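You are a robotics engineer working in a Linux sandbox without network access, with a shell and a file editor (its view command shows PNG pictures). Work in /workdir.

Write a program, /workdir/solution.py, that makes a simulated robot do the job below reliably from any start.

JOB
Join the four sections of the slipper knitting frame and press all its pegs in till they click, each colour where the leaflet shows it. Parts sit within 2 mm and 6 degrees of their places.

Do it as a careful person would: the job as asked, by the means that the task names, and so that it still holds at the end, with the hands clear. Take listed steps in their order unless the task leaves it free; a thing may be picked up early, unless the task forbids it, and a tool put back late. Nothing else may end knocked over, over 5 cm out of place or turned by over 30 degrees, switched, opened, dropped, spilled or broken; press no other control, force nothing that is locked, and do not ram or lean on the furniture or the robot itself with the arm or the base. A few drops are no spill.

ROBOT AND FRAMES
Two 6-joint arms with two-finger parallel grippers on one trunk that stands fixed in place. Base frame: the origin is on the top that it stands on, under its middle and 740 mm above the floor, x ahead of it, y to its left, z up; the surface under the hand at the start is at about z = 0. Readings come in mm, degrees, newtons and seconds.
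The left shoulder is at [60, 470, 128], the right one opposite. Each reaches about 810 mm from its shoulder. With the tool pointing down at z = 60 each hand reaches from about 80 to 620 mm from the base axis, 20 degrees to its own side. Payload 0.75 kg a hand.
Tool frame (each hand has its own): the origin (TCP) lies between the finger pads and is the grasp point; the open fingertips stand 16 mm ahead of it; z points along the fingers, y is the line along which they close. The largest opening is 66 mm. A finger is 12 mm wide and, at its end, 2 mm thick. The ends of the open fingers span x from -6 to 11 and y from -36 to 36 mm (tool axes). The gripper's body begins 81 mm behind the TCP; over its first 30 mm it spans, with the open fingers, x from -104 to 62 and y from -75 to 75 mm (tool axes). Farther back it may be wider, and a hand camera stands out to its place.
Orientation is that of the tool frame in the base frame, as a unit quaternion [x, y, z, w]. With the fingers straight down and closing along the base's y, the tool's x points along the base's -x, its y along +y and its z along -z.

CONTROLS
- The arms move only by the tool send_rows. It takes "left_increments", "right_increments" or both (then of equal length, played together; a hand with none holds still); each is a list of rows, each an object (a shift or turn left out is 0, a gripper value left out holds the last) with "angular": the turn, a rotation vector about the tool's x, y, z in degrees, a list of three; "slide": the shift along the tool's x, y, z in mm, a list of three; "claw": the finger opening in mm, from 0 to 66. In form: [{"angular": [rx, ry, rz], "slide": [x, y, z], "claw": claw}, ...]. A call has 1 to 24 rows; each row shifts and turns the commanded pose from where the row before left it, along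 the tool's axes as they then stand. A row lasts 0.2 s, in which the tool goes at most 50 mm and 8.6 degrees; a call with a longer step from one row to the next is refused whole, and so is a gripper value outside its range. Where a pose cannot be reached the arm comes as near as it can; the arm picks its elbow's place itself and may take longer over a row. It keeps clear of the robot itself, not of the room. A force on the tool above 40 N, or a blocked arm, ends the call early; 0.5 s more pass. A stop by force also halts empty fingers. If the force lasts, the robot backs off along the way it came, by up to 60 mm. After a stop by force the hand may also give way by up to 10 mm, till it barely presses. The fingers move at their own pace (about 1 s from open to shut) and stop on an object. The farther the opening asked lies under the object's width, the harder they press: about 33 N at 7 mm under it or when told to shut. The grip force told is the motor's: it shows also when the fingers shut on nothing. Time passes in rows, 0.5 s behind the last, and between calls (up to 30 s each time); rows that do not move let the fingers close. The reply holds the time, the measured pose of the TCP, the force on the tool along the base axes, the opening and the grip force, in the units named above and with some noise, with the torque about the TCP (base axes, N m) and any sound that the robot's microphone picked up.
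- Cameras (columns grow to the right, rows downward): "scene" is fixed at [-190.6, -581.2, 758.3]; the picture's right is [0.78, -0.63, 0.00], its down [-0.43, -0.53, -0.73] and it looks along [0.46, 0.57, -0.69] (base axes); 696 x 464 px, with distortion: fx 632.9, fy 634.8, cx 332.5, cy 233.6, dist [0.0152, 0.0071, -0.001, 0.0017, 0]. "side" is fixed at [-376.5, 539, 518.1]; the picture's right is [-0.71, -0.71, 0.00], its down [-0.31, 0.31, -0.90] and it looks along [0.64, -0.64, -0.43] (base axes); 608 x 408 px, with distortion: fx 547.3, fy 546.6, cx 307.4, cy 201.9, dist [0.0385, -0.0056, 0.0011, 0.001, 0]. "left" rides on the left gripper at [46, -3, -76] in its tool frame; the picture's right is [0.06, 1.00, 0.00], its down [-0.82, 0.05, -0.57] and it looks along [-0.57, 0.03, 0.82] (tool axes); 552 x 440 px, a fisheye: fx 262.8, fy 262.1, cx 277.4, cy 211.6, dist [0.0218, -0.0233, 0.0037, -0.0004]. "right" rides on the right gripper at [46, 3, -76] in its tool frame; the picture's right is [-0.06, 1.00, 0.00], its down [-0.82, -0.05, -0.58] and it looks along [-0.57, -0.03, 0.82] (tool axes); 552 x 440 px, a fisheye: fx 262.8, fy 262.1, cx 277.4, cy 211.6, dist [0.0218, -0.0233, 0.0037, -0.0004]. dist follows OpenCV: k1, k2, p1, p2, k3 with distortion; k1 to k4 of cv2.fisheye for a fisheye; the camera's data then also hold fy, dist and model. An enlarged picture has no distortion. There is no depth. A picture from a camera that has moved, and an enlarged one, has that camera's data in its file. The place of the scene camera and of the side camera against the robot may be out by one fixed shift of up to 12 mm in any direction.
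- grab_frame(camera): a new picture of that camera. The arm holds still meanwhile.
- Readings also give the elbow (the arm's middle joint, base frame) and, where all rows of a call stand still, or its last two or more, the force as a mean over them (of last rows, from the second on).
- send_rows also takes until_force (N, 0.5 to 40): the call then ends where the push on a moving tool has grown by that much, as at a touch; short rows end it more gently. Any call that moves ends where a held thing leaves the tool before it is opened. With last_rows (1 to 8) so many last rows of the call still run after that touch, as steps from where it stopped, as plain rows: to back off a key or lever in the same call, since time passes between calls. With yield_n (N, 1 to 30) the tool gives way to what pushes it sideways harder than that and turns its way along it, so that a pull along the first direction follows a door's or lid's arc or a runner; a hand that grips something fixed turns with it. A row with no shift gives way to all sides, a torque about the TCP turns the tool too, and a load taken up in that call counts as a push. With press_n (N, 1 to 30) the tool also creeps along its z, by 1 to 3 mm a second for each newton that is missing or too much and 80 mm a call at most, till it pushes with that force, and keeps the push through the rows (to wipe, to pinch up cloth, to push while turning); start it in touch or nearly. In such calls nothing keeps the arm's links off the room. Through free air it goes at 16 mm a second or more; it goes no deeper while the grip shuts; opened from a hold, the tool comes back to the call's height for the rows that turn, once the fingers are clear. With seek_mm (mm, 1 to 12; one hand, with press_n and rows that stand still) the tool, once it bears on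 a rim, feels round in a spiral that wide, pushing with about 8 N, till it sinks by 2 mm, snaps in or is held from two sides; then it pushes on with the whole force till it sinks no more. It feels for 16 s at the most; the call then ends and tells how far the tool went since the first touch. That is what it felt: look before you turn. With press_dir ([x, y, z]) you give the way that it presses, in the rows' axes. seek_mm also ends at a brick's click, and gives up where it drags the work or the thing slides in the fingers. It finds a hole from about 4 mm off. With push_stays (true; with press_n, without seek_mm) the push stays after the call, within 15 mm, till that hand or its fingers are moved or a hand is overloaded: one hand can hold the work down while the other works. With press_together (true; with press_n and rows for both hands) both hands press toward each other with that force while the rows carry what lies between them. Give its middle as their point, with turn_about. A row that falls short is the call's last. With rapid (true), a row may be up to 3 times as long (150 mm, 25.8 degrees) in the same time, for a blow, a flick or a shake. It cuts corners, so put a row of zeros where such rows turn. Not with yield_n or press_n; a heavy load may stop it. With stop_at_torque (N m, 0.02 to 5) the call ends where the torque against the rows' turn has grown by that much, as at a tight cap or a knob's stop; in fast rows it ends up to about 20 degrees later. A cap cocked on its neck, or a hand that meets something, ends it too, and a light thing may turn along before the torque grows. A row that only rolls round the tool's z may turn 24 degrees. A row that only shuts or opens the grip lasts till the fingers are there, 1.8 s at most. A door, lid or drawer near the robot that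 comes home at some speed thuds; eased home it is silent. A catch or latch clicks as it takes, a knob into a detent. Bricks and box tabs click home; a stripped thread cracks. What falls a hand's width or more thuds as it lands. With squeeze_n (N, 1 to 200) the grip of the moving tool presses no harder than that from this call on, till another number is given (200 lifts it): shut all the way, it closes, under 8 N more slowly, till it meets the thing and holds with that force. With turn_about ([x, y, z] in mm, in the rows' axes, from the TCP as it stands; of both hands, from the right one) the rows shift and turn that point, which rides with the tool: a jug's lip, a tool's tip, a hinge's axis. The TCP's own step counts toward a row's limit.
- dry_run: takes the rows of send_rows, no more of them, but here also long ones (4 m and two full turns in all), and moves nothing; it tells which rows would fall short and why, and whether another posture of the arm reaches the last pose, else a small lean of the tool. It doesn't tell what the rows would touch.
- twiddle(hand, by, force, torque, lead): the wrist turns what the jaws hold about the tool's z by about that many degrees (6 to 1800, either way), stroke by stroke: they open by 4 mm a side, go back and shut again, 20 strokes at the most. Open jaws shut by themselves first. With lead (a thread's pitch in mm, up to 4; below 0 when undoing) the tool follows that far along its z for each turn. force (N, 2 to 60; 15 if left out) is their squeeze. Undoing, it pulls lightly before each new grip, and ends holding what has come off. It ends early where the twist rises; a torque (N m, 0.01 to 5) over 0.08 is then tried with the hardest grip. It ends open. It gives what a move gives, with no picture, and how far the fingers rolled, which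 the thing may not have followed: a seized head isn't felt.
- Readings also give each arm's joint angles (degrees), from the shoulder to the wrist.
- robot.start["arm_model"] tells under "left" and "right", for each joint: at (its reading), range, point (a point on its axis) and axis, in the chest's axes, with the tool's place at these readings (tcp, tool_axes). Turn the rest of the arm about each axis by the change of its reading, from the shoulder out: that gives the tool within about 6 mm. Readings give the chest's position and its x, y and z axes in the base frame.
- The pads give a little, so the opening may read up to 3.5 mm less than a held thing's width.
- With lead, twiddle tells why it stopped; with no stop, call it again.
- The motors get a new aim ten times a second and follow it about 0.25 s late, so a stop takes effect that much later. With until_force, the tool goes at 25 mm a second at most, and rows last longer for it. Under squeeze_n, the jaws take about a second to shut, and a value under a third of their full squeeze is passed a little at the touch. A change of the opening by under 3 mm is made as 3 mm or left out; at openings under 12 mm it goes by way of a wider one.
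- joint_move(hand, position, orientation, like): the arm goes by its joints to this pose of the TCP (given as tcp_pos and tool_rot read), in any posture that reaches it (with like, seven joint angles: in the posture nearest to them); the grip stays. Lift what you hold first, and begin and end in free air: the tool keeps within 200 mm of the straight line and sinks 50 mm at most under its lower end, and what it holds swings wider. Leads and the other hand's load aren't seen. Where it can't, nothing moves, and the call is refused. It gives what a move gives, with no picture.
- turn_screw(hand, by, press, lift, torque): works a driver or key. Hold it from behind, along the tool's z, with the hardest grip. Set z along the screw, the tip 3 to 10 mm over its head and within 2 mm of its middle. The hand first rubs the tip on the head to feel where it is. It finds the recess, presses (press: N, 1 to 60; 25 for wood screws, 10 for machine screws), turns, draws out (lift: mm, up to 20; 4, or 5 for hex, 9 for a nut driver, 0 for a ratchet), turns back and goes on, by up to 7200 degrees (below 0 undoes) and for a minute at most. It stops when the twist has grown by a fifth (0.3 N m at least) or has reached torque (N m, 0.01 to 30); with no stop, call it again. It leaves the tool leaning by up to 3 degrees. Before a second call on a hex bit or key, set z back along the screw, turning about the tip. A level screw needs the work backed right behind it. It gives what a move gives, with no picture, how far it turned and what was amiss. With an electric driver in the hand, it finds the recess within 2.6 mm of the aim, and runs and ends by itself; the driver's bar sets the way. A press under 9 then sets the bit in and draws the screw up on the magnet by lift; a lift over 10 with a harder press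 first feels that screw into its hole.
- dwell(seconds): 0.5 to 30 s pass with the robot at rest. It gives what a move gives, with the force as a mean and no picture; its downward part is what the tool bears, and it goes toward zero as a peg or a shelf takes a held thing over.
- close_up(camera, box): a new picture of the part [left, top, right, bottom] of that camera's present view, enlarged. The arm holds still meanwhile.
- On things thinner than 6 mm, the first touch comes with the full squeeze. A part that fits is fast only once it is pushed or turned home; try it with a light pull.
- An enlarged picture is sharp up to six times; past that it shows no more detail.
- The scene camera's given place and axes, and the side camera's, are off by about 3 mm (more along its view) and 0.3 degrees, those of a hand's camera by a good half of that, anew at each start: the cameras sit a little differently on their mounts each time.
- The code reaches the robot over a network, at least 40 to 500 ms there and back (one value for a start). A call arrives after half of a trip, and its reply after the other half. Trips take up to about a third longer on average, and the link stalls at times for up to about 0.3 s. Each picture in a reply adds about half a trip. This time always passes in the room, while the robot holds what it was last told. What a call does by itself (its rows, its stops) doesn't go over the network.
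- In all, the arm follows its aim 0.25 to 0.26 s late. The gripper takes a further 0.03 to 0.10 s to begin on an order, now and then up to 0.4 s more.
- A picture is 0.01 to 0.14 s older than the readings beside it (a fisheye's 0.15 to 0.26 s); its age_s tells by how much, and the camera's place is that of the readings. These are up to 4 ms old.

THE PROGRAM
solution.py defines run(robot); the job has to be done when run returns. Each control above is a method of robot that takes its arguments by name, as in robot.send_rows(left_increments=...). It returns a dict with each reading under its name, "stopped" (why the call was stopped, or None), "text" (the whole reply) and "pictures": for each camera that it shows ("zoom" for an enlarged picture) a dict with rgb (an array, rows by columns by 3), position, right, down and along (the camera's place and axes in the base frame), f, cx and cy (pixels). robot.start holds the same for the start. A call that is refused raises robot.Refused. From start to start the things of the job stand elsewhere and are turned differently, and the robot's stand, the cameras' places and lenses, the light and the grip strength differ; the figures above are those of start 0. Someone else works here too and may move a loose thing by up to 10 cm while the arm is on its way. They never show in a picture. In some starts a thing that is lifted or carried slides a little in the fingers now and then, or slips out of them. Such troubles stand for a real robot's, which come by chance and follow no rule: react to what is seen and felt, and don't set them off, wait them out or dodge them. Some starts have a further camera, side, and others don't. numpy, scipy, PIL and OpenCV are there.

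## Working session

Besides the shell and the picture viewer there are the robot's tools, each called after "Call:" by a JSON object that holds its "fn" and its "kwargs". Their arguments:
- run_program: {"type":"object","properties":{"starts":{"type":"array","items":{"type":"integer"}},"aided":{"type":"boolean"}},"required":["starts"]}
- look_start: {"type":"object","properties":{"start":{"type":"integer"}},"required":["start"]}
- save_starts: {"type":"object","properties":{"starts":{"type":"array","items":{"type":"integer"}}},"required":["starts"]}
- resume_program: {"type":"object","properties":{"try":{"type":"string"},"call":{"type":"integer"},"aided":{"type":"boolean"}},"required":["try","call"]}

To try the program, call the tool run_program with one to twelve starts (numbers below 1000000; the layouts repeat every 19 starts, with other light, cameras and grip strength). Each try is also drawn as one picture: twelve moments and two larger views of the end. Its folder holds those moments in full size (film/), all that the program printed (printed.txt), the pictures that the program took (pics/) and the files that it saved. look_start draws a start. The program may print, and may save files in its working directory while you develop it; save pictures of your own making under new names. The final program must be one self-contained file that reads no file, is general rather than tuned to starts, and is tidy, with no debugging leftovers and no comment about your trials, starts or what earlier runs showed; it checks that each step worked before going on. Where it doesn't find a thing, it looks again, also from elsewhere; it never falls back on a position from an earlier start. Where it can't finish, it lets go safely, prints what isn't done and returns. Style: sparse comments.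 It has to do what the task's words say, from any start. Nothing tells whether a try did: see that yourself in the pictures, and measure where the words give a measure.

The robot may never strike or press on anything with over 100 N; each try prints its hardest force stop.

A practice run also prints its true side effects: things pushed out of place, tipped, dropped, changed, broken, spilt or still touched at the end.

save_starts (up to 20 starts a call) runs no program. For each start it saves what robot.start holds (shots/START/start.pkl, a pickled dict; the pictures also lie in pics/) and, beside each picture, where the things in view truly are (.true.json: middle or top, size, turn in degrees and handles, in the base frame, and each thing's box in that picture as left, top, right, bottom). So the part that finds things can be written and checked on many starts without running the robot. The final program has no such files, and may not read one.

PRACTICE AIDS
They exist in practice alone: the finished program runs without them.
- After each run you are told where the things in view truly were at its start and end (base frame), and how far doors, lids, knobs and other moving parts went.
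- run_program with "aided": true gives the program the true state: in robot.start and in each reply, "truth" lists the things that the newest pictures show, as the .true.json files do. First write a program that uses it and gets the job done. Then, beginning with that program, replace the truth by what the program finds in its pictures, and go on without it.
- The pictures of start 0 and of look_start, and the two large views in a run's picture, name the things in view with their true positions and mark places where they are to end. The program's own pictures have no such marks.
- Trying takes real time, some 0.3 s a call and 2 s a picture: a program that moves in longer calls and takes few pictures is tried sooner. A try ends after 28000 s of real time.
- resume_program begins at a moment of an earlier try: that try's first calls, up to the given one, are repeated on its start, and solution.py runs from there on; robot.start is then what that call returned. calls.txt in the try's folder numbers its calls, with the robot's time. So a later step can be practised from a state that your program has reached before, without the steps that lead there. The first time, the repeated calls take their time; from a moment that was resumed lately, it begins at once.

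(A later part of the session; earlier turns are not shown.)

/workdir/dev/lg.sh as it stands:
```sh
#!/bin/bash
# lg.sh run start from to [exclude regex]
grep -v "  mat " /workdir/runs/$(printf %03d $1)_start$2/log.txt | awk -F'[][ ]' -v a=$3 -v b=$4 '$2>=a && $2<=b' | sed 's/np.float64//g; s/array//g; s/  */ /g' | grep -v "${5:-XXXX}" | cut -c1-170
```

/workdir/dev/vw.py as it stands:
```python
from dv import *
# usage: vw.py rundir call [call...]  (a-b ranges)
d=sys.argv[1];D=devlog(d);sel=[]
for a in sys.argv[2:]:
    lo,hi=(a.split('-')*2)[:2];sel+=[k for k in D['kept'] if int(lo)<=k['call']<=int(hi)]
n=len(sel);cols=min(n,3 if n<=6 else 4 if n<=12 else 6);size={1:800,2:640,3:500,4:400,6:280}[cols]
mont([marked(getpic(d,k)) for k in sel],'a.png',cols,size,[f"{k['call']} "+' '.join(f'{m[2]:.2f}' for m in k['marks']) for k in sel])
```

Call:
{"fn": "run_program", "kwargs": {"starts": [3,4,5,6,7,9,10,11,12,13,14,15]}}

```text
start 3: the program ran to its end; ended at 2137 s after 1026 calls; force stops 0; side effects: none; picture: runs/018_start3/film.png
truly, at the start (base frame, mm): lugged frame end middle [204.0, 100.0, 16.0], turned -118.0 degrees; plain frame end middle [250.0, 257.0, 17.0], turned -1.0 degrees; straight frame section middle [238.0, -46.0, 17.0], turned -17.0 degrees; straight frame section middle [285.0, -181.0, 17.0], turned 90.0 degrees; orange frame peg middle [341.0, 97.0, 14.0], turned -106.0 degrees; white frame peg middle [195.0, -78.0, 6.0], turned -15.0 degrees; white frame peg middle [297.0, 290.0, 14.0], turned 109.0 degrees; orange frame peg middle [532.0, -173.0, 6.0], turned -71.0 degrees; white frame peg middle [435.0, 11.0, 14.0], turned 4.0 degrees; white frame peg middle [305.0, 65.0, 14.0], turned -121.0 degrees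; orange frame peg middle [416.0, 57.0, 14.0], turned -102.0 degrees; white frame peg middle [410.0, 356.0, 14.0], turned 146.0 degrees; white frame peg middle [293.0, -257.0, 14.0], turned -102.0 degrees; orange frame peg middle [350.0, -158.0, 14.0], turned 90.0 degrees; white frame peg middle [461.0, 222.0, 9.0], turned -30.0 degrees; white frame peg middle [472.0, -259.0, 6.0], turned 103.0 degrees
truly, at the end (base frame, mm): lugged frame end middle [288.0, 269.0, 17.0], turned 92.0 degrees; plain frame end middle [290.0, 162.0, 17.0], turned -89.0 degrees; straight frame section middle [253.0, 209.0, 17.0], turned 91.0 degrees; straight frame section middle [325.0, 210.0, 17.0], turned -89.0 degrees; orange frame peg middle [322.0, 252.0, 38.0], turned 19.0 degrees; white frame peg middle [276.0, 148.0, 38.0], turned 107.0 degrees; white frame peg middle [274.0, 270.0, 38.0], turned -154.0 degrees; orange frame peg middle [323.0, 169.0, 38.0], turned 61.0 degrees; white frame peg middle [325.0, 197.0, 38.0], turned -14.0 degrees; white frame peg middle [301.0, 271.0, 38.0], turned 56.0 degrees; orange frame peg middle [255.0, 250.0, 38.0], turned -154.0 degrees; white frame peg middle [253.0, 222.0, 38.0], turned 177.0 degrees; white frame peg middle [325.0, 223.0, 38.0], turned 58.0 degrees; orange frame peg middle [256.0, 167.0, 38.0], turned -105.0 degrees; white frame peg middle [253.0, 196.0, 38.0], turned -176.0 degrees; white frame peg middle [304.0, 149.0, 38.0], turned 12.0 degrees
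[]
real 3161 calls 1026 t 2137.1

start 4: the program ran to its end; ended at 2240 s after 1154 calls; force stops 0; side effects: none; picture: runs/018_start4/film.png
truly, at the start (base frame, mm): lugged frame end middle [263.0, -30.0, 17.0], turned 86.0 degrees; plain frame end middle [267.0, 314.0, 17.0], turned -41.0 degrees; straight frame section middle [283.0, -135.0, 17.0], turned 77.0 degrees; straight frame section middle [317.0, -268.0, 17.0], turned 38.0 degrees; orange frame peg middle [352.0, 328.0, 14.0], turned 177.0 degrees; white frame peg middle [334.0, -17.0, 14.0], turned -144.0 degrees; white frame peg middle [322.0, 72.0, 14.0], turned 136.0 degrees; orange frame peg middle [483.0, -215.0, 6.0], turned -8.0 degrees; white frame peg middle [431.0, 330.0, 14.0], turned -119.0 degrees; white frame peg middle [423.0, -51.0, 14.0], turned 147.0 degrees; orange frame peg middle [451.0, 37.0, 12.0], turned 39.0 degrees; white frame peg middle [320.0, 102.0, 14.0], turned 149.0 degrees; white frame peg middle [236.0, 117.0, 14.0], turned -124.0 degrees; orange frame peg middle [437.0, -273.0, 14.0], turned -128.0 degrees; white frame peg middle [300.0, 151.0, 14.0], turned -147.0 degrees; white frame peg middle [478.0, -176.0, 6.0], turned -7.0 degrees
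truly, at the end (base frame, mm): lugged frame end middle [266.0, 288.0, 17.0], turned 94.0 degrees; plain frame end middle [273.0, 179.0, 17.0], turned -87.0 degrees; straight frame section middle [234.0, 225.0, 17.0], turned -87.0 degrees; straight frame section middle [306.0, 229.0, 17.0], turned 93.0 degrees; orange frame peg middle [301.0, 272.0, 38.0], turned 70.0 degrees; white frame peg middle [235.0, 212.0, 38.0], turned -160.0 degrees; white frame peg middle [280.0, 290.0, 38.0], turned 86.0 degrees; orange frame peg middle [239.0, 183.0, 38.0], turned -132.0 degrees; white frame peg middle [305.0, 242.0, 38.0], turned 23.0 degrees; white frame peg middle [260.0, 165.0, 38.0], turned -88.0 degrees; orange frame peg middle [305.0, 187.0, 38.0], turned -11.0 degrees; white frame peg middle [287.0, 166.0, 38.0], turned -50.0 degrees; white frame peg middle [233.0, 238.0, 38.0], turned -42.0 degrees; orange frame peg middle [234.0, 267.0, 38.0], turned 161.0 degrees; white frame peg middle [252.0, 288.0, 38.0], turned 119.0 degrees; white frame peg middle [307.0, 217.0, 38.0], turned 13.0 degrees
[]
real 3479 calls 1154 t 2240.2

start 5: the program ran to its end; ended at 2451 s after 1213 calls; force stops 0; side effects: none; picture: runs/018_start5/film.png
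truly, at the start (base frame, mm): lugged frame end middle [223.0, -155.0, 17.0], turned -95.0 degrees; plain frame end middle [443.0, 179.0, 17.0], turned 178.0 degrees; straight frame section middle [200.0, 143.0, 15.0], turned 53.0 degrees; straight frame section middle [202.0, 37.0, 15.0], turned -29.0 degrees; orange frame peg middle [222.0, -9.0, 14.0], turned -158.0 degrees; white frame peg middle [326.0, 199.0, 14.0], turned -116.0 degrees; white frame peg middle [451.0, 33.0, 12.0], turned -76.0 degrees; orange frame peg middle [410.0, -236.0, 14.0], turned -91.0 degrees; white frame peg middle [326.0, 319.0, 14.0], turned -140.0 degrees; white frame peg middle [283.0, 174.0, 14.0], turned 120.0 degrees; orange frame peg middle [254.0, 135.0, 14.0], turned 140.0 degrees; white frame peg middle [319.0, 269.0, 14.0], turned -132.0 degrees; white frame peg middle [338.0, 85.0, 14.0], turned 168.0 degrees; orange frame peg middle [343.0, -266.0, 14.0], turned 152.0 degrees; white frame peg middle [324.0, 39.0, 14.0], turned -151.0 degrees; white frame peg middle [352.0, -185.0, 14.0], turned 119.0 degrees
truly, at the end (base frame, mm): lugged frame end middle [301.0, 327.0, 17.0], turned 91.0 degrees; plain frame end middle [303.0, 220.0, 17.0], turned -89.0 degrees; straight frame section middle [266.0, 267.0, 17.0], turned -89.0 degrees; straight frame section middle [338.0, 268.0, 17.0], turned 91.0 degrees; orange frame peg middle [268.0, 308.0, 38.0], turned 173.0 degrees; white frame peg middle [315.0, 329.0, 38.0], turned 86.0 degrees; white frame peg middle [338.0, 255.0, 38.0], turned -94.0 degrees; orange frame peg middle [269.0, 225.0, 38.0], turned -116.0 degrees; white frame peg middle [287.0, 328.0, 38.0], turned 124.0 degrees; white frame peg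 middle [266.0, 254.0, 38.0], turned -122.0 degrees; orange frame peg middle [335.0, 310.0, 38.0], turned 37.0 degrees; white frame peg middle [338.0, 281.0, 38.0], turned -9.0 degrees; white frame peg middle [266.0, 280.0, 38.0], turned 179.0 degrees; orange frame peg middle [336.0, 227.0, 38.0], turned 0.0 degrees; white frame peg middle [289.0, 206.0, 38.0], turned -95.0 degrees; white frame peg middle [317.0, 207.0, 38.0], turned 34.0 degrees
ABORT too many setbacks
real 3579 calls 1213 t 2450.3

start 6: the simulator could not run this start; take another

start 7: the program ran to its end; ended at 1543 s after 774 calls; force stops 0; side effects: none; picture: runs/018_start7/film.png
truly, at the start (base frame, mm): lugged frame end middle [287.0, 8.0, 17.0], turned -13.0 degrees; plain frame end middle [283.0, 356.0, 17.0], turned -37.0 degrees; straight frame section middle [237.0, -207.0, 17.0], turned 146.0 degrees; straight frame section middle [435.0, 166.0, 17.0], turned -133.0 degrees; orange frame peg middle [486.0, 353.0, 6.0], turned -5.0 degrees; white frame peg middle [299.0, 149.0, 14.0], turned 99.0 degrees; white frame peg middle [244.0, 203.0, 14.0], turned 46.0 degrees; orange frame peg middle [355.0, -220.0, 13.0], turned 151.0 degrees; white frame peg middle [386.0, 71.0, 14.0], turned -116.0 degrees; white frame peg middle [241.0, 101.0, 14.0], turned -178.0 degrees; orange frame peg middle [239.0, 257.0, 14.0], turned 57.0 degrees; white frame peg middle [356.0, 225.0, 14.0], turned 177.0 degrees; white frame peg middle [305.0, -73.0, 14.0], turned -95.0 degrees; orange frame peg middle [422.0, -106.0, 14.0], turned -143.0 degrees; white frame peg middle [414.0, 220.0, 14.0], turned 99.0 degrees; white frame peg middle [517.0, -152.0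, 6.0], turned -121.0 degrees
truly, at the end (base frame, mm): lugged frame end middle [272.0, 267.0, 17.0], turned 93.0 degrees; plain frame end middle [276.0, 157.0, 17.0], turned -90.0 degrees; straight frame section middle [331.0, 205.0, 19.0], turned 94.0 degrees; straight frame section middle [239.0, 205.0, 17.0], turned -87.0 degrees; orange frame peg middle [486.0, 353.0, 6.0], turned -5.0 degrees; white frame peg middle [258.0, 268.0, 38.0], turned 157.0 degrees; white frame peg middle [240.0, 192.0, 38.0], turned -132.0 degrees; orange frame peg middle [356.0, -221.0, 13.0], turned 158.0 degrees; white frame peg middle [286.0, 218.0, 14.0], turned -82.0 degrees; white frame peg middle [285.0, 270.0, 38.0], turned 88.0 degrees; orange frame peg middle [306.0, 251.0, 38.0], turned 67.0 degrees; white frame peg middle [354.0, 226.0, 14.0], turned 158.0 degrees; white frame peg middle [239.0, 218.0, 38.0], turned 170.0 degrees; orange frame peg middle [240.0, 247.0, 38.0], turned -166.0 degrees; white frame peg middle [341.0, 398.0, 14.0], turned 152.0 degrees; white frame peg middle [517.0, -152.0, 6.0], turned -121.0 degrees
ABORT too many setbacks
real 2301 calls 774 t 1542.2

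start 9: the program did not end by itself; ended at 95 s after 57 calls; force stops 0; side effects: none; picture: runs/018_start9/film.png
truly, at the start (base frame, mm): lugged frame end middle [178.0, 62.0, 17.0], turned -87.0 degrees; plain frame end middle [279.0, 240.0, 17.0], turned 160.0 degrees; straight frame section middle [281.0, 42.0, 17.0], turned 87.0 degrees; straight frame section middle [161.0, -86.0, 17.0], turned -114.0 degrees; orange frame peg middle [238.0, 407.0, 14.0], turned 136.0 degrees; white frame peg middle [265.0, 146.0, 14.0], turned -108.0 degrees; white frame peg middle [311.0, 149.0, 14.0], turned -175.0 degrees; orange frame peg middle [390.0, -100.0, 14.0], turned 155.0 degrees; white frame peg middle [362.0, 110.0, 14.0], turned -124.0 degrees; white frame peg middle [209.0, 193.0, 14.0], turned 172.0 degrees; orange frame peg middle [232.0, -32.0, 14.0], turned -134.0 degrees; white frame peg middle [190.0, 314.0, 14.0], turned -95.0 degrees; white frame peg middle [371.0, -13.0, 14.0], turned 36.0 degrees; orange frame peg middle [296.0, -301.0, 6.0], turned -86.0 degrees; white frame peg middle [350.0, 71.0, 14.0], turned -155.0 degrees; white frame peg middle [300.0, -116.0, 14.0], turned 148.0 degrees
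truly, at the end (base frame, mm): lugged frame end middle [178.0, 62.0, 17.0], turned -87.0 degrees; plain frame end middle [279.0, 240.0, 17.0], turned 160.0 degrees; straight frame section middle [281.0, 42.0, 17.0], turned 87.0 degrees; straight frame section middle [161.0, -86.0, 17.0], turned -114.0 degrees; orange frame peg middle [238.0, 407.0, 14.0], turned 136.0 degrees; white frame peg middle [265.0, 146.0, 14.0], turned -108.0 degrees; white frame peg middle [311.0, 149.0, 14.0], turned -175.0 degrees; orange frame peg middle [390.0, -100.0, 14.0], turned 155.0 degrees; white frame peg middle [362.0, 110.0, 14.0], turned -124.0 degrees; white frame peg middle [209.0, 193.0, 14.0], turned 172.0 degrees; orange frame peg middle [232.0, -32.0, 14.0], turned -134.0 degrees; white frame peg middle [190.0, 314.0, 14.0], turned -95.0 degrees; white frame peg middle [371.0, -13.0, 14.0], turned 36.0 degrees; orange frame peg middle [296.0, -301.0, 6.0], turned -86.0 degrees; white frame peg middle [350.0, 71.0, 14.0], turned -155.0 degrees; white frame peg middle [300.0, -116.0, 14.0], turned 148.0 degrees

start 10: the program did not end by itself; ended at 90 s after 49 calls; force stops 0; side effects: none; picture: runs/018_start10/film.png
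truly, at the start (base frame, mm): lugged frame end middle [370.0, 48.0, 17.0], turned -98.0 degrees; plain frame end middle [302.0, 314.0, 17.0], turned 91.0 degrees; straight frame section middle [201.0, 83.0, 15.0], turned -47.0 degrees; straight frame section middle [232.0, -12.0, 17.0], turned 58.0 degrees; orange frame peg middle [419.0, 235.0, 14.0], turned -180.0 degrees; white frame peg middle [233.0, 132.0, 14.0], turned -149.0 degrees; white frame peg middle [286.0, 124.0, 14.0], turned 62.0 degrees; orange frame peg middle [377.0, -354.0, 6.0], turned -35.0 degrees; white frame peg middle [352.0, 217.0, 14.0], turned 4.0 degrees; white frame peg middle [309.0, 364.0, 14.0], turned 79.0 degrees; orange frame peg middle [307.0, 156.0, 14.0], turned 12.0 degrees; white frame peg middle [231.0, 297.0, 14.0], turned 145.0 degrees; white frame peg middle [246.0, -180.0, 14.0], turned 80.0 degrees; orange frame peg middle [348.0, -209.0, 14.0], turned 134.0 degrees; white frame peg middle [260.0, -232.0, 14.0], turned -177.0 degrees; white frame peg middle [458.0, -200.0, 6.0], turned -180.0 degrees
truly, at the end (base frame, mm): lugged frame end middle [370.0, 48.0, 17.0], turned -98.0 degrees; plain frame end middle [302.0, 314.0, 17.0], turned 91.0 degrees; straight frame section middle [201.0, 83.0, 15.0], turned -47.0 degrees; straight frame section middle [232.0, -12.0, 17.0], turned 58.0 degrees; orange frame peg middle [419.0, 235.0, 14.0], turned -180.0 degrees; white frame peg middle [233.0, 132.0, 14.0], turned -149.0 degrees; white frame peg middle [286.0, 124.0, 14.0], turned 62.0 degrees; orange frame peg middle [377.0, -354.0, 6.0], turned -35.0 degrees; white frame peg middle [352.0, 217.0, 14.0], turned 4.0 degrees; white frame peg middle [309.0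, 364.0, 14.0], turned 79.0 degrees; orange frame peg middle [307.0, 156.0, 14.0], turned 12.0 degrees; white frame peg middle [231.0, 297.0, 14.0], turned 145.0 degrees; white frame peg middle [246.0, -180.0, 14.0], turned 80.0 degrees; orange frame peg middle [348.0, -209.0, 14.0], turned 134.0 degrees; white frame peg middle [260.0, -232.0, 14.0], turned -177.0 degrees; white frame peg middle [458.0, -200.0, 6.0], turned -180.0 degrees

start 11: the program ran to its end; ended at 640 s after 321 calls; force stops 0; side effects: none; picture: runs/018_start11/film.png
truly, at the start (base frame, mm): lugged frame end middle [255.0, -77.0, 17.0], turned -171.0 degrees; plain frame end middle [168.0, 43.0, 17.0], turned 0.0 degrees; straight frame section middle [281.0, 89.0, 17.0], turned 28.0 degrees; straight frame section middle [211.0, -344.0, 15.0], turned 90.0 degrees; orange frame peg middle [296.0, 250.0, 14.0], turned -96.0 degrees; white frame peg middle [409.0, 26.0, 6.0], turned -8.0 degrees; white frame peg middle [250.0, 169.0, 14.0], turned -165.0 degrees; orange frame peg middle [411.0, -327.0, 9.0], turned 5.0 degrees; white frame peg middle [260.0, 21.0, 14.0], turned 153.0 degrees; white frame peg middle [325.0, 334.0, 6.0], turned 93.0 degrees; orange frame peg middle [140.0, -80.0, 6.0], turned 179.0 degrees; white frame peg middle [308.0, 45.0, 14.0], turned 128.0 degrees; white frame peg middle [214.0, -231.0, 14.0], turned 136.0 degrees; orange frame peg middle [345.0, -323.0, 14.0], turned 138.0 degrees; white frame peg middle [203.0, -277.0, 14.0], turned -81.0 degrees; white frame peg middle [286.0, -353.0, 6.0], turned -109.0 degrees
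truly, at the end (base frame, mm): lugged frame end middle [100.0, 46.0, 9.0], turned 179.0 degrees; plain frame end middle [210.0, 43.0, 25.0], turned 4.0 degrees; straight frame section middle [216.0, 207.0, 17.0], turned -92.0 degrees; straight frame section middle [161.0, 81.0, 17.0], turned -1.0 degrees; orange frame peg middle [376.0, 293.0, 14.0], turned -180.0 degrees; white frame peg middle [409.0, 26.0, 6.0], turned -8.0 degrees; white frame peg middle [330.0, 7.0, 14.0], turned -90.0 degrees; orange frame peg middle [412.0, -327.0, 9.0], turned 5.0 degrees; white frame peg middle [260.0, 21.0, 14.0], turned 153.0 degrees; white frame peg middle [325.0, 334.0, 6.0], turned 93.0 degrees; orange frame peg middle [140.0, -80.0, 6.0], turned 179.0 degrees; white frame peg middle [308.0, 45.0, 14.0], turned 128.0 degrees; white frame peg middle [214.0, -231.0, 14.0], turned 136.0 degrees; orange frame peg middle [345.0, -323.0, 14.0], turned 138.0 degrees; white frame peg middle [203.0, -277.0, 14.0], turned -81.0 degrees; white frame peg middle [286.0, -353.0, 6.0], turned -109.0 degrees
['the plain end is not joined', 'the orange peg is not home in hole 1 of the lugged end', 'the white peg is not home in hole 2 of the lugged end', 'the white peg is not home in hole 3 of the lugged end', 'the orange peg is not home in hole 4 of the lugged end', 'the white peg is not home in hole 1 of the first straight', 'the white peg is not home in hole 2 of the first straight', 'the white peg is not home in hole 1 of the second straight', 'the white peg is not home in hole 2 of the second straight', 'the orange peg is not home in hole 1 of the plain end', 'the white peg is not home in hole 2 of the plain end', 'the white peg is not home in hole 3 of the plain end', 'the orange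 peg is not home in hole 4 of the plain end', 'the yellow peg is not home in hole 5 of the lugged end']
real 1299 calls 321 t 639.6

start 12: the program ran to its end; ended at 1933 s after 944 calls; force stops 0; side effects: none; picture: runs/018_start12/film.png
truly, at the start (base frame, mm): lugged frame end middle [159.0, 208.0, 17.0], turned -30.0 degrees; plain frame end middle [388.0, 246.0, 17.0], turned -172.0 degrees; straight frame section middle [156.0, -138.0, 16.0], turned -116.0 degrees; straight frame section middle [293.0, -160.0, 17.0], turned -108.0 degrees; orange frame peg middle [385.0, 50.0, 14.0], turned 74.0 degrees; white frame peg middle [376.0, -95.0, 14.0], turned 102.0 degrees; white frame peg middle [225.0, -129.0, 14.0], turned 97.0 degrees; orange frame peg middle [402.0, -348.0, 6.0], turned 137.0 degrees; white frame peg middle [404.0, -98.0, 11.0], turned 42.0 degrees; white frame peg middle [410.0, 97.0, 9.0], turned 33.0 degrees; orange frame peg middle [212.0, -180.0, 14.0], turned -166.0 degrees; white frame peg middle [148.0, 68.0, 6.0], turned -164.0 degrees; white frame peg middle [423.0, 173.0, 6.0], turned -15.0 degrees; orange frame peg middle [445.0, -241.0, 6.0], turned -97.0 degrees; white frame peg middle [253.0, -211.0, 14.0], turned 117.0 degrees; white frame peg middle [446.0, -191.0, 6.0], turned 171.0 degrees
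truly, at the end (base frame, mm): lugged frame end middle [236.0, 248.0, 17.0], turned 90.0 degrees; plain frame end middle [236.0, 140.0, 17.0], turned -90.0 degrees; straight frame section middle [200.0, 188.0, 17.0], turned 90.0 degrees; straight frame section middle [272.0, 187.0, 17.0], turned 90.0 degrees; orange frame peg middle [269.0, 230.0, 38.0], turned 55.0 degrees; white frame peg middle [222.0, 250.0, 38.0], turned -176.0 degrees; white frame peg middle [200.0, 201.0, 38.0], turned -150.0 degrees; orange frame peg middle [202.0, 146.0, 38.0], turned -7.0 degrees; white frame peg middle [249.0, 126.0, 38.0], turned 17.0 degrees; white frame peg middle [250.0, 249.0, 38.0], turned 143.0 degrees; orange frame peg middle [203.0, 230.0, 38.0], turned 177.0 degrees; white frame peg middle [272.0, 174.0, 38.0], turned -144.0 degrees; white frame peg middle [222.0, 126.0, 38.0], turned 98.0 degrees; orange frame peg middle [269.0, 146.0, 38.0], turned 19.0 degrees; white frame peg middle [200.0, 175.0, 38.0], turned -121.0 degrees; white frame peg middle [272.0, 200.0, 38.0], turned 44.0 degrees
[]
real 2909 calls 944 t 1932.8

start 13: the simulator could not run this start; take another

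start 14: the program ran to its end; ended at 2003 s after 938 calls; force stops 0; side effects: none; picture: runs/018_start14/film.png
truly, at the start (base frame, mm): lugged frame end middle [232.0, -52.0, 17.0], turned 88.0 degrees; plain frame end middle [186.0, 239.0, 17.0], turned 88.0 degrees; straight frame section middle [188.0, -274.0, 17.0], turned 145.0 degrees; straight frame section middle [422.0, -48.0, 13.0], turned -42.0 degrees; orange frame peg middle [142.0, 82.0, 6.0], turned 163.0 degrees; white frame peg middle [313.0, -160.0, 14.0], turned 166.0 degrees; white frame peg middle [312.0, 69.0, 14.0], turned 158.0 degrees; orange frame peg middle [353.0, -309.0, 14.0], turned -171.0 degrees; white frame peg middle [304.0, 216.0, 14.0], turned 92.0 degrees; white frame peg middle [341.0, 332.0, 6.0], turned -86.0 degrees; orange frame peg middle [211.0, 105.0, 14.0], turned 165.0 degrees; white frame peg middle [371.0, 195.0, 14.0], turned 151.0 degrees; white frame peg middle [381.0, -130.0, 14.0], turned -155.0 degrees; orange frame peg middle [434.0, -175.0, 6.0], turned -73.0 degrees; white frame peg middle [318.0, -70.0, 14.0], turned -173.0 degrees; white frame peg middle [400.0, -215.0, 13.0], turned 17.0 degrees
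truly, at the end (base frame, mm): lugged frame end middle [236.0, 255.0, 17.0], turned 90.0 degrees; plain frame end middle [235.0, 147.0, 17.0], turned -90.0 degrees; straight frame section middle [200.0, 195.0, 17.0], turned -91.0 degrees; straight frame section middle [272.0, 194.0, 17.0], turned -90.0 degrees; orange frame peg middle [202.0, 153.0, 38.0], turned 106.0 degrees; white frame peg middle [271.0, 181.0, 38.0], turned -23.0 degrees; white frame peg middle [222.0, 256.0, 38.0], turned 175.0 degrees; orange frame peg middle [203.0, 237.0, 38.0], turned -171.0 degrees; white frame peg middle [250.0, 256.0, 38.0], turned 59.0 degrees; white frame peg middle [249.0, 133.0, 38.0], turned -13.0 degrees; orange frame peg middle [269.0, 237.0, 38.0], turned 56.0 degrees; white frame peg middle [199.0, 182.0, 38.0], turned -128.0 degrees; white frame peg middle [200.0, 208.0, 38.0], turned 165.0 degrees; orange frame peg middle [269.0, 153.0, 38.0], turned -14.0 degrees; white frame peg middle [222.0, 133.0, 38.0], turned -101.0 degrees; white frame peg middle [272.0, 207.0, 38.0], turned 126.0 degrees
[]
real 3029 calls 938 t 2002.7

start 15: the program ran to its end; ended at 1867 s after 856 calls; force stops 1, the hardest at 40 N; side effects: none; picture: runs/018_start15/film.png
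truly, at the start (base frame, mm): lugged frame end middle [287.0, 109.0, 17.0], turned -13.0 degrees; plain frame end middle [306.0, -44.0, 17.0], turned -173.0 degrees; straight frame section middle [245.0, -2.0, 17.0], turned -81.0 degrees; straight frame section middle [309.0, -177.0, 17.0], turned -168.0 degrees; orange frame peg middle [428.0, 385.0, 11.0], turned 70.0 degrees; white frame peg middle [328.0, 331.0, 14.0], turned -94.0 degrees; white frame peg middle [412.0, 60.0, 14.0], turned 100.0 degrees; orange frame peg middle [449.0, -209.0, 14.0], turned -172.0 degrees; white frame peg middle [211.0, 139.0, 13.0], turned 92.0 degrees; white frame peg middle [254.0, 210.0, 14.0], turned 104.0 degrees; orange frame peg middle [357.0, 59.0, 14.0], turned 143.0 degrees; white frame peg middle [342.0, 249.0, 14.0], turned 134.0 degrees; white frame peg middle [458.0, 262.0, 9.0], turned -149.0 degrees; orange frame peg middle [467.0, -169.0, 9.0], turned -24.0 degrees; white frame peg middle [275.0, -217.0, 14.0], turned -152.0 degrees; white frame peg middle [415.0, -258.0, 14.0], turned -164.0 degrees
truly, at the end (base frame, mm): lugged frame end middle [295.0, 260.0, 17.0], turned 93.0 degrees; plain frame end middle [301.0, 151.0, 17.0], turned -87.0 degrees; straight frame section middle [262.0, 197.0, 17.0], turned -87.0 degrees; straight frame section middle [334.0, 201.0, 17.0], turned -87.0 degrees; orange frame peg middle [267.0, 155.0, 38.0], turned -103.0 degrees; white frame peg middle [334.0, 214.0, 38.0], turned -93.0 degrees; white frame peg middle [262.0, 210.0, 38.0], turned -163.0 degrees; orange frame peg middle [263.0, 240.0, 38.0], turned 145.0 degrees; white frame peg middle [263.0, 184.0, 38.0], turned -159.0 degrees; white frame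 peg middle [282.0, 260.0, 38.0], turned 119.0 degrees; orange frame peg middle [330.0, 243.0, 38.0], turned 31.0 degrees; white frame peg middle [309.0, 262.0, 38.0], turned 116.0 degrees; white frame peg middle [335.0, 188.0, 38.0], turned 89.0 degrees; orange frame peg middle [334.0, 159.0, 38.0], turned -42.0 degrees; white frame peg middle [288.0, 137.0, 38.0], turned -69.0 degrees; white frame peg middle [315.0, 138.0, 38.0], turned 33.0 degrees
[]
real 3020 calls 856 t 1866.5
```

```bash
cd /workdir; for s in 3 4 5 7 11 12 14 15; do echo "== $s"; grep "SETBACK" runs/018_start$s/log.txt | cut -c1-140; done; for s in 9 10; do echo == $s; cat runs/018_start$s/printed.txt | tail -5; tail -3 runs/018_start$s/log.txt; ls runs/018_start$s; done; ls runs | grep 018; dmesg 2>/dev/null | tail
```

```text
== 3
[122 298] SETBACK the white part is not in the fingers
[884 1803] SETBACK the peg does not stand in its hole
[919 1880] SETBACK the yellow part was not where it had been
[959 1985] SETBACK no yellow part is to be seen
== 4
[280 583] SETBACK the plain section has stuck in its joint
[314 641] SETBACK the plain section has stuck in its joint
[353 707] SETBACK the plain section has stuck in its joint
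[389 767] SETBACK the plain section has stuck in its joint
[411 810] SETBACK stopped in row 9 (left hand): the held thing left the tool; the commanded pose is now the measured one
[989 1897] SETBACK the white part sits badly in the fingers
== 5
[103 266] SETBACK the white part was not where it had been
[882 1778] SETBACK the peg does not stand in its hole
[945 1910] SETBACK the peg does not stand in its hole
[998 2018] SETBACK the peg does not stand in its hole
[1043 2104] SETBACK the frame is not where it had been
[1047 2110] SETBACK the frame is not where it had been
[1065 2143] SETBACK the peg did not click
[1076 2164] SETBACK the peg does not stand in its hole
[1130 2277] SETBACK the peg does not stand in its hole
[1163 2344] SETBACK the peg does not stand in its hole
[1213 2450] SETBACK the peg does not stand in its hole
== 7
[468 965] SETBACK the white part sits badly in the fingers
[556 1132] SETBACK the white part sits badly in the fingers
[584 1189] SETBACK the white part sits badly in the fingers
[602 1232] SETBACK the white part was not where it had been
[613 1254] SETBACK the white part sits badly in the fingers
[632 1290] SETBACK the white part sits badly in the fingers
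[651 1325] SETBACK the white part sits badly in the fingers
[670 1360] SETBACK the white part sits badly in the fingers
[722 1450] SETBACK the white part sits badly in the fingers
[766 1527] SETBACK the frame is not where it had been
[774 1542] SETBACK the frame is not where it had been
== 11
[257 519] SETBACK the frame is not where it had been
[272 551] SETBACK the plain part was not where it had been
[278 564] SETBACK the frame is not to be seen
[284 573] SETBACK the frame is not to be seen
[290 584] SETBACK the frame is not to be seen
[296 594] SETBACK the frame is not to be seen
[302 603] SETBACK the frame is not to be seen
[308 613] SETBACK the frame is not to be seen
[314 624] SETBACK the frame is not to be seen
[320 634] SETBACK the frame is not to be seen
== 12
== 14
[537 1169] SETBACK the white part has shifted
== 15
[632 1374] SETBACK the white part sits badly in the fingers
[653 1419] SETBACK the white part sits badly in the fingers
== 9
[57 94]   mat left 0.94 [-4.74  1.24  1.87  0.43  0.56  0.54]
[57 94]   mat left 0.93 [ 0.82 -0.68 -0.08  0.01 -0.07  0.1 ]
[57 94] calibrated left [-9.88 15.69  1.14  0.03 -0.09 -0.18 -0.32  0.21  0.2   0.34 -1.    2.94  0.   -0.    0.01  0.19  0.02  0.01  0.25  1.19 -4.48  0.03  0.14  0.11] [0.87 0.34 0.68 0.66 0.6  0.47 0.59 1.02 0.68 0.64 0.63 0.26 0.34 0.49 1.07 0.59 0.4  0.29 0.3  0.62]
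calls.txt
film
film.png
log.txt
pics
printed.txt
solution.py
== 10
[49 89]   mat left 0.97 [ 0.69  0.11 -1.23 -0.07 -0.16 -0.08]
[49 89]   mat left 0.88 [-0.47 -1.06  0.79 -0.08  0.16  0.02]
[49 89] calibrated left [13.45  2.07 -0.7  -0.01 -0.11 -0.07  0.24 -0.14  0.61 -0.66  1.95 -1.3   0.    0.04  0.01 -0.06 -0.04  0.04 -1.81 -1.9   0.13 -0.15 -0.02  0.  ] [0.52 0.38 0.52 0.51 0.5  0.85 0.61 0.56 0.28 0.35 0.36 0.36 0.32 0.18 0.25 0.16 0.4 ]
calls.txt
film
film.png
log.txt
pics
printed.txt
solution.py
018_start10
018_start11
018_start12
018_start13
018_start14
018_start15
018_start3
018_start4
018_start5
018_start6
018_start7
018_start9
```

```bash
cd /workdir/dev && ls ../runs/018_start6 ../runs/018_start13; tail -2 ../runs/018_start6/log.txt ../runs/018_start13/log.txt | cut -c1-200; bash lg.sh 18 11 150 290 "miss\|^.\{8,12\} \(lugged\|straight\)" | head -90
```

```text
../runs/018_start13:
log.txt
pics
printed.txt
solution.py

../runs/018_start6:
log.txt
pics
printed.txt
solution.py
[152 345] refit lugged [((0.91), (-0.4), ([-0.94, 0.4 , -0.36]))]
[154 347] frame 0.91 [ 0.14 -0.58 -0.2 -0.03 -0.4 0.03]
[154 347] joined []
[154 347] == checkpoint 
[154 347] STEP add_section (1,)
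[154 347] take straight [ 1.71 94.77 15.76] left cost 0.0 36.3 0
[156 351] refit straight [((0.97), (-1.1), ([ 0.08, -0.45, 0.53]))]
[159 357] at grasp [ 0.03 -0.18 0.29] [-0.2 -0.5 -0.1]
[161 360] opening 21.1 32.8
[162 360] in hand straight 0.9 [ 0.18 -0.07 -0.02 1.38 -0.22 -0.01]
[164 366] in hand straight 0.86 [-0.08 -0.02 0.16 -1.97 0.09 -0.15]
[164 366] frame 0.96 [-0.37 0.22 0.12 -0.21 0.16 -0.07]
[166 368] in hand straight 0.91 [-0.07 -0.02 -0.01 -0.09 0.18 0.01]
[166 368] frame 0.95 [ 0.16 -0.08 0.06 -0.13 0.12 0.03]
[170 374] in hand straight 0.87 [-0.18 -0.04 0.23 -0.17 -0.11 0.05]
[170 374] frame 0.91 [ 0.22 0.6 0.28 -0. 0.07 -0.72]
[170 374] entered? 0 [-0.95 0.61 -3.2 ] [ 1.55 -1.32 0.52] [-0.8 1.9 -1.8]
[173 378] in hand straight 0.71 [ 0.04 0. -0.01 0.01 0.07 0.05]
[173 378] frame 0.96 [-1.23 -1.36 0.03 0.03 0.04 0.98]
[173 378] seated [ 0.55 0.69 0.55 -0.13 0.29 -0.66] [ 1.6 -0.9 6.4]
[178 386] frame 0.96 [ 0. -0.01 -1.03 0.28 -0.36 0.03]
[178 386] joined [([ 0.53, 0.48, 0.24, 0.33, 0.11, -0.59])]
[178 386] == checkpoint 
[178 386] STEP add_section (2,)
[178 386] take straight [ -69.66 -339.21 12.54] right cost 3.4 36.3 0
[181 396] refit straight [((0.93), (-1.2), ([0.11, 0.38, 1.59]))]
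[184 403] at grasp [ 0.21 -0.05 -0.49] [ 1.8 1.2 -2.2]
[186 406] opening 21.1 32.7
[187 406] in hand straight 0.89 [ 0.37 -0.33 0.3 0.27 0.04 0.13]
[189 411] in hand straight 0.84 [-0.01 0.01 0.02 0.19 -0.14 -0.01]
[191 415] down [1.31 0.05 0.17] [0.8 0.4 2.1]
[195 420] refit straight [((0.91), (-0.5), ([ 0.24, -0.43, -0.21]))]
[195 420] take straight [-82.4 -72.41 16.79] left cost 0.9 36.3 0
[198 430] refit straight [((0.91), (-1.4), ([ 0.12, -0.09, -0.84]))]
[205 441] at grasp [-1.35 0.85 -1.91] [-0.9 5.8 -1.5]
[207 444] opening 21.1 32.5
[208 444] in hand straight 0.87 [-0.02 -0.64 0.09 -1.44 0.03 0.23]
[211 453] in hand straight 0.86 [-0.01 0.2 -0.05 -1.54 -0.04 -0.41]
[211 453] frame 0.96 [-0.18 0.16 0.75 0.34 0.11 0.01]
[214 456] in hand straight 0.81 [-0.01 -0.04 0.22 -0.24 -0.13 0.09]
[214 456] frame 0.92 [-0.02 0.02 -0.01 0.03 -0.02 0.03]
[218 462] in hand straight 0.81 [-0.03 -0.12 -0.11 0.73 0.2 0.32]
[218 462] frame 0.81 [ 0.49 0.87 -0.21 -0.34 -0.07 -0.06]
[218 462] entered? 0 [-0.64 0.35 -4.14] [ 0.58 -0.83 0.67] [ 1.1 -1.7 0.2]
[221 467] in hand straight 0.71 [-0.16 0.06 0.2 1.03 -0.04 -0.08]
[221 467] frame 0.84 [-0.5 0.47 0.04 -0.19 0.05 -0.71]
[221 467] seated [ 0.46 -0.11 0.69 -1.07 0.29 0.6 ] [ 1.3 -0.1 6. ]
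[226 474] frame 0.85 [ 0.44 0.66 0.44 0.09 0. -0.02]
[226 474] joined [([ 0.48, 0.41, 0.25, 0.33, 0.12, -0.53]), ([0.41, 0.02, 0.06, 0.21, 0.4 , 0.07])]
[226 474] == checkpoint 
[226 474] STEP add_section (3,)
[226 474] take plain [-109.71 48.61 16.61] left cost 0.0 37.5 0
[228 478] refit plain [((0.89), (-0.6), ([ 0.55, -0.93, 0.12]))]
[231 483] at grasp [ 0.73 -1.03 -0.06] [ 0. -1.5 -0.3]
[233 486] opening 22.4 32.9
[234 486] in hand plain 0.9 [ 0.23 -1.16 -0.08 -0.45 -0.17 1.63]
[236 492] in hand plain 0.9 [ 0.08 0.08 -0.01 0.4 -0.11 0.02]
[236 492] frame 0.9 [ 0.16 0.54 -0.48 0.17 -0.19 -0.07]
[239 495] in hand plain 0.91 [-0.05 -0.02 0.08 0.02 0.06 0.11]
[239 495] frame 0.86 [ 0.03 -0.05 0.39 0.18 0.13 -0.09]
[244 503] in hand plain 0.92 [-0.17 -0.05 0.04 -0.25 1.1 0.4 ]
[244 503] frame 0.85 [ 0.6 -0.01 -0.34 0.15 0.83 -1.33]
[244 503] entered? 0 [ 0.35 -0.69 -0.66] [-1.94 1.03 1.59] [-0.1 -1.4 5. ]
[246 505] in hand plain 0.93 [-0.02 -0.01 -0.02 0. 0.03 0.06]
[246 505] frame 0.84 [-0.05 -0. 0.01 -0.07 -0.15 0.06]
[246 505] entered? 3 [ 0.29 -0.68 -0.71] [-1.97 1.01 1.54] [-1.3 -0.5 6.2]
[248 507] in hand plain 0.9 [-0.16 -0.05 0.06 -0.22 0.95 0.27]
[248 507] frame 0.84 [ 0.1 0.06 -0.1 0.07 0.11 -0.12]
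[248 507] entered? 3 [ 0.36 -0.87 -1.33] [-2.88 1.32 1.77] [0. 1. 8.9]
[250 509] in hand plain 0.89 [-0.21 -0.08 0.08 -0.25 1.09 0.23]
[250 509] frame 0.84 [ 0.54 0.45 -0.03 -0.05 -0.1 0.36]
[250 509] entered? 3 [ 0.28 -0.76 -2.03] [-3.98 1.7 1.56] [ 0.5 -0.1 8.9]
[253 514] in hand plain 0.95 [-1.37 -1.01 1.7 -5.71 8.17 -0.21]
[253 514] frame 0.69 [-2.43 -1.25 0.16 -0.74 -0.1 0.62]
[253 514] seated [ 1. -0.39 13.16 -7.11 5.12 -0.89] [-1.1 0.4 18.4]
[255 516] in hand plain 0.94 [-0.11 -0.28 0.33 -1.86 0.54 -0.41]
[255 516] frame 0.62 [-0.25 -0.76 0.43 -0.16 0.09 -0.28]
[255 516] seated [ 0.7 -0.44 12.78 -7.43 6.96 -0.74] [-0.4 -1.5 21.4]
[257 519] in hand plain 0.93 [-0.44 -0.8 1.81 -5.99 0.09 -1.67]
[257 519] frame 0.35 [-0.16 0.23 0.13 0.5 0.05 0.09]
[257 519] SETBACK the frame is not where it had been
[261 531] down [ 2.82 -1.88 8.61] [-0.2 2.8 12.3]
[266 536] refit plain [((0.26), (-1.1), ([ 0.5 , -2.92, 2.34]))]
[266 536] seek plain [-69.1 46.1 17. ]
[268 542] extra lugged [-174.15 49.82 9.65] 0.8779631640667319
[272 551] SETBACK the plain part was not where it had been
[274 556] frame 0.35 [ 0.46 0.63 -1.74 0.46 -0.27 -0.36]
[276 559] frame 0.35 [-191.65 109.51 0.5 0.24 -0.75 91.11]
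[278 564] frame 0.35 [ 0.53 0.23 -2.14 0.44 -0.26 -0.31]
[278 564] SETBACK the frame is not to be seentail: option used in invalid context -- 2
```

View /workdir/runs/018_start11/film.png

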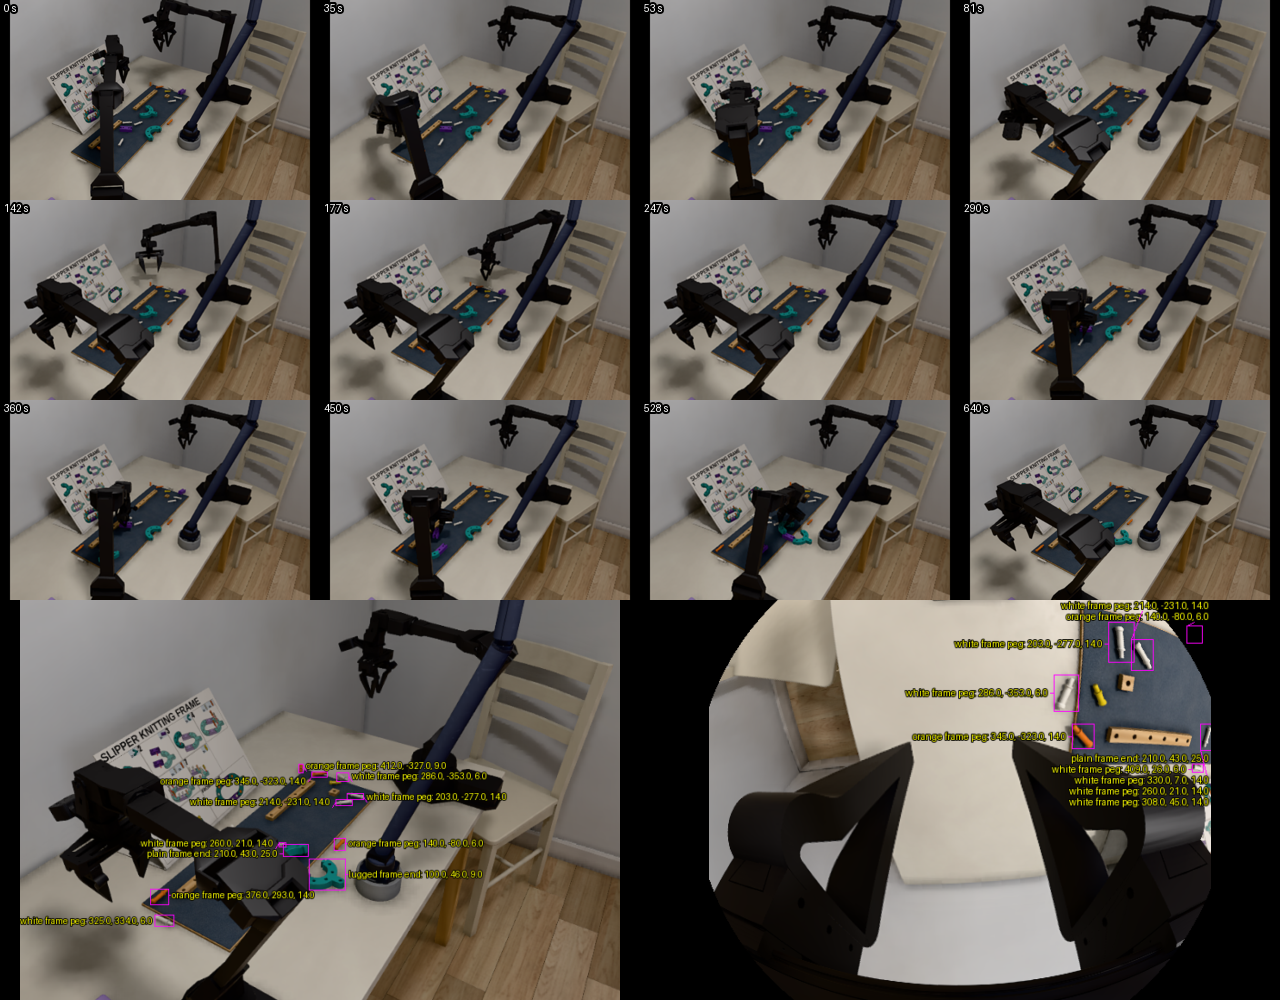

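```bash
cd /workdir/dev && bash lg.sh 18 11 236 244 | grep -v "in hand"; python vw.py ../runs/018_start11 239-257
```

```text
[236 492] frame 0.9 [ 0.16 0.54 -0.48 0.17 -0.19 -0.07]
[236 492] straight 0.0 [ 0. 0. 0. -0. -0. 0.]
[236 492] straight 0.99 [-0.08 -0. -0. 0. 0. 0.09]
[239 495] frame 0.86 [ 0.03 -0.05 0.39 0.18 0.13 -0.09]
[239 495] straight 0.0 [ 0. -0. 0. -0. -0. -0.]
[239 495] straight 1.0 [-0.06 -0.01 -0. -0. 0. 0.08]
[239 495] miss [-1.02 -0.02] [-0.16 0.21 -0.02] 4.8
[240 497] miss [ 0.74 -0.2 ] [ 0.41 0.22 -0.24] 4.8
[241 499] miss [0.02 0.97] [ 0.18 0.45 -0.02] 4.4
[242 500] miss [0.27 0.45] [ 0.29 0.33 -0.02] 4.4
[244 503] frame 0.85 [ 0.6 -0.01 -0.34 0.15 0.83 -1.33]
[244 503] straight 0.0 [0. 0. 0. 0. 0. 0.]
[244 503] straight 1.0 [ 0.18 0.01 0. -0. -0.01 -0.13]
[244 503] entered? 0 [ 0.35 -0.69 -0.66] [-1.94 1.03 1.59] [-0.1 -1.4 5. ]
```

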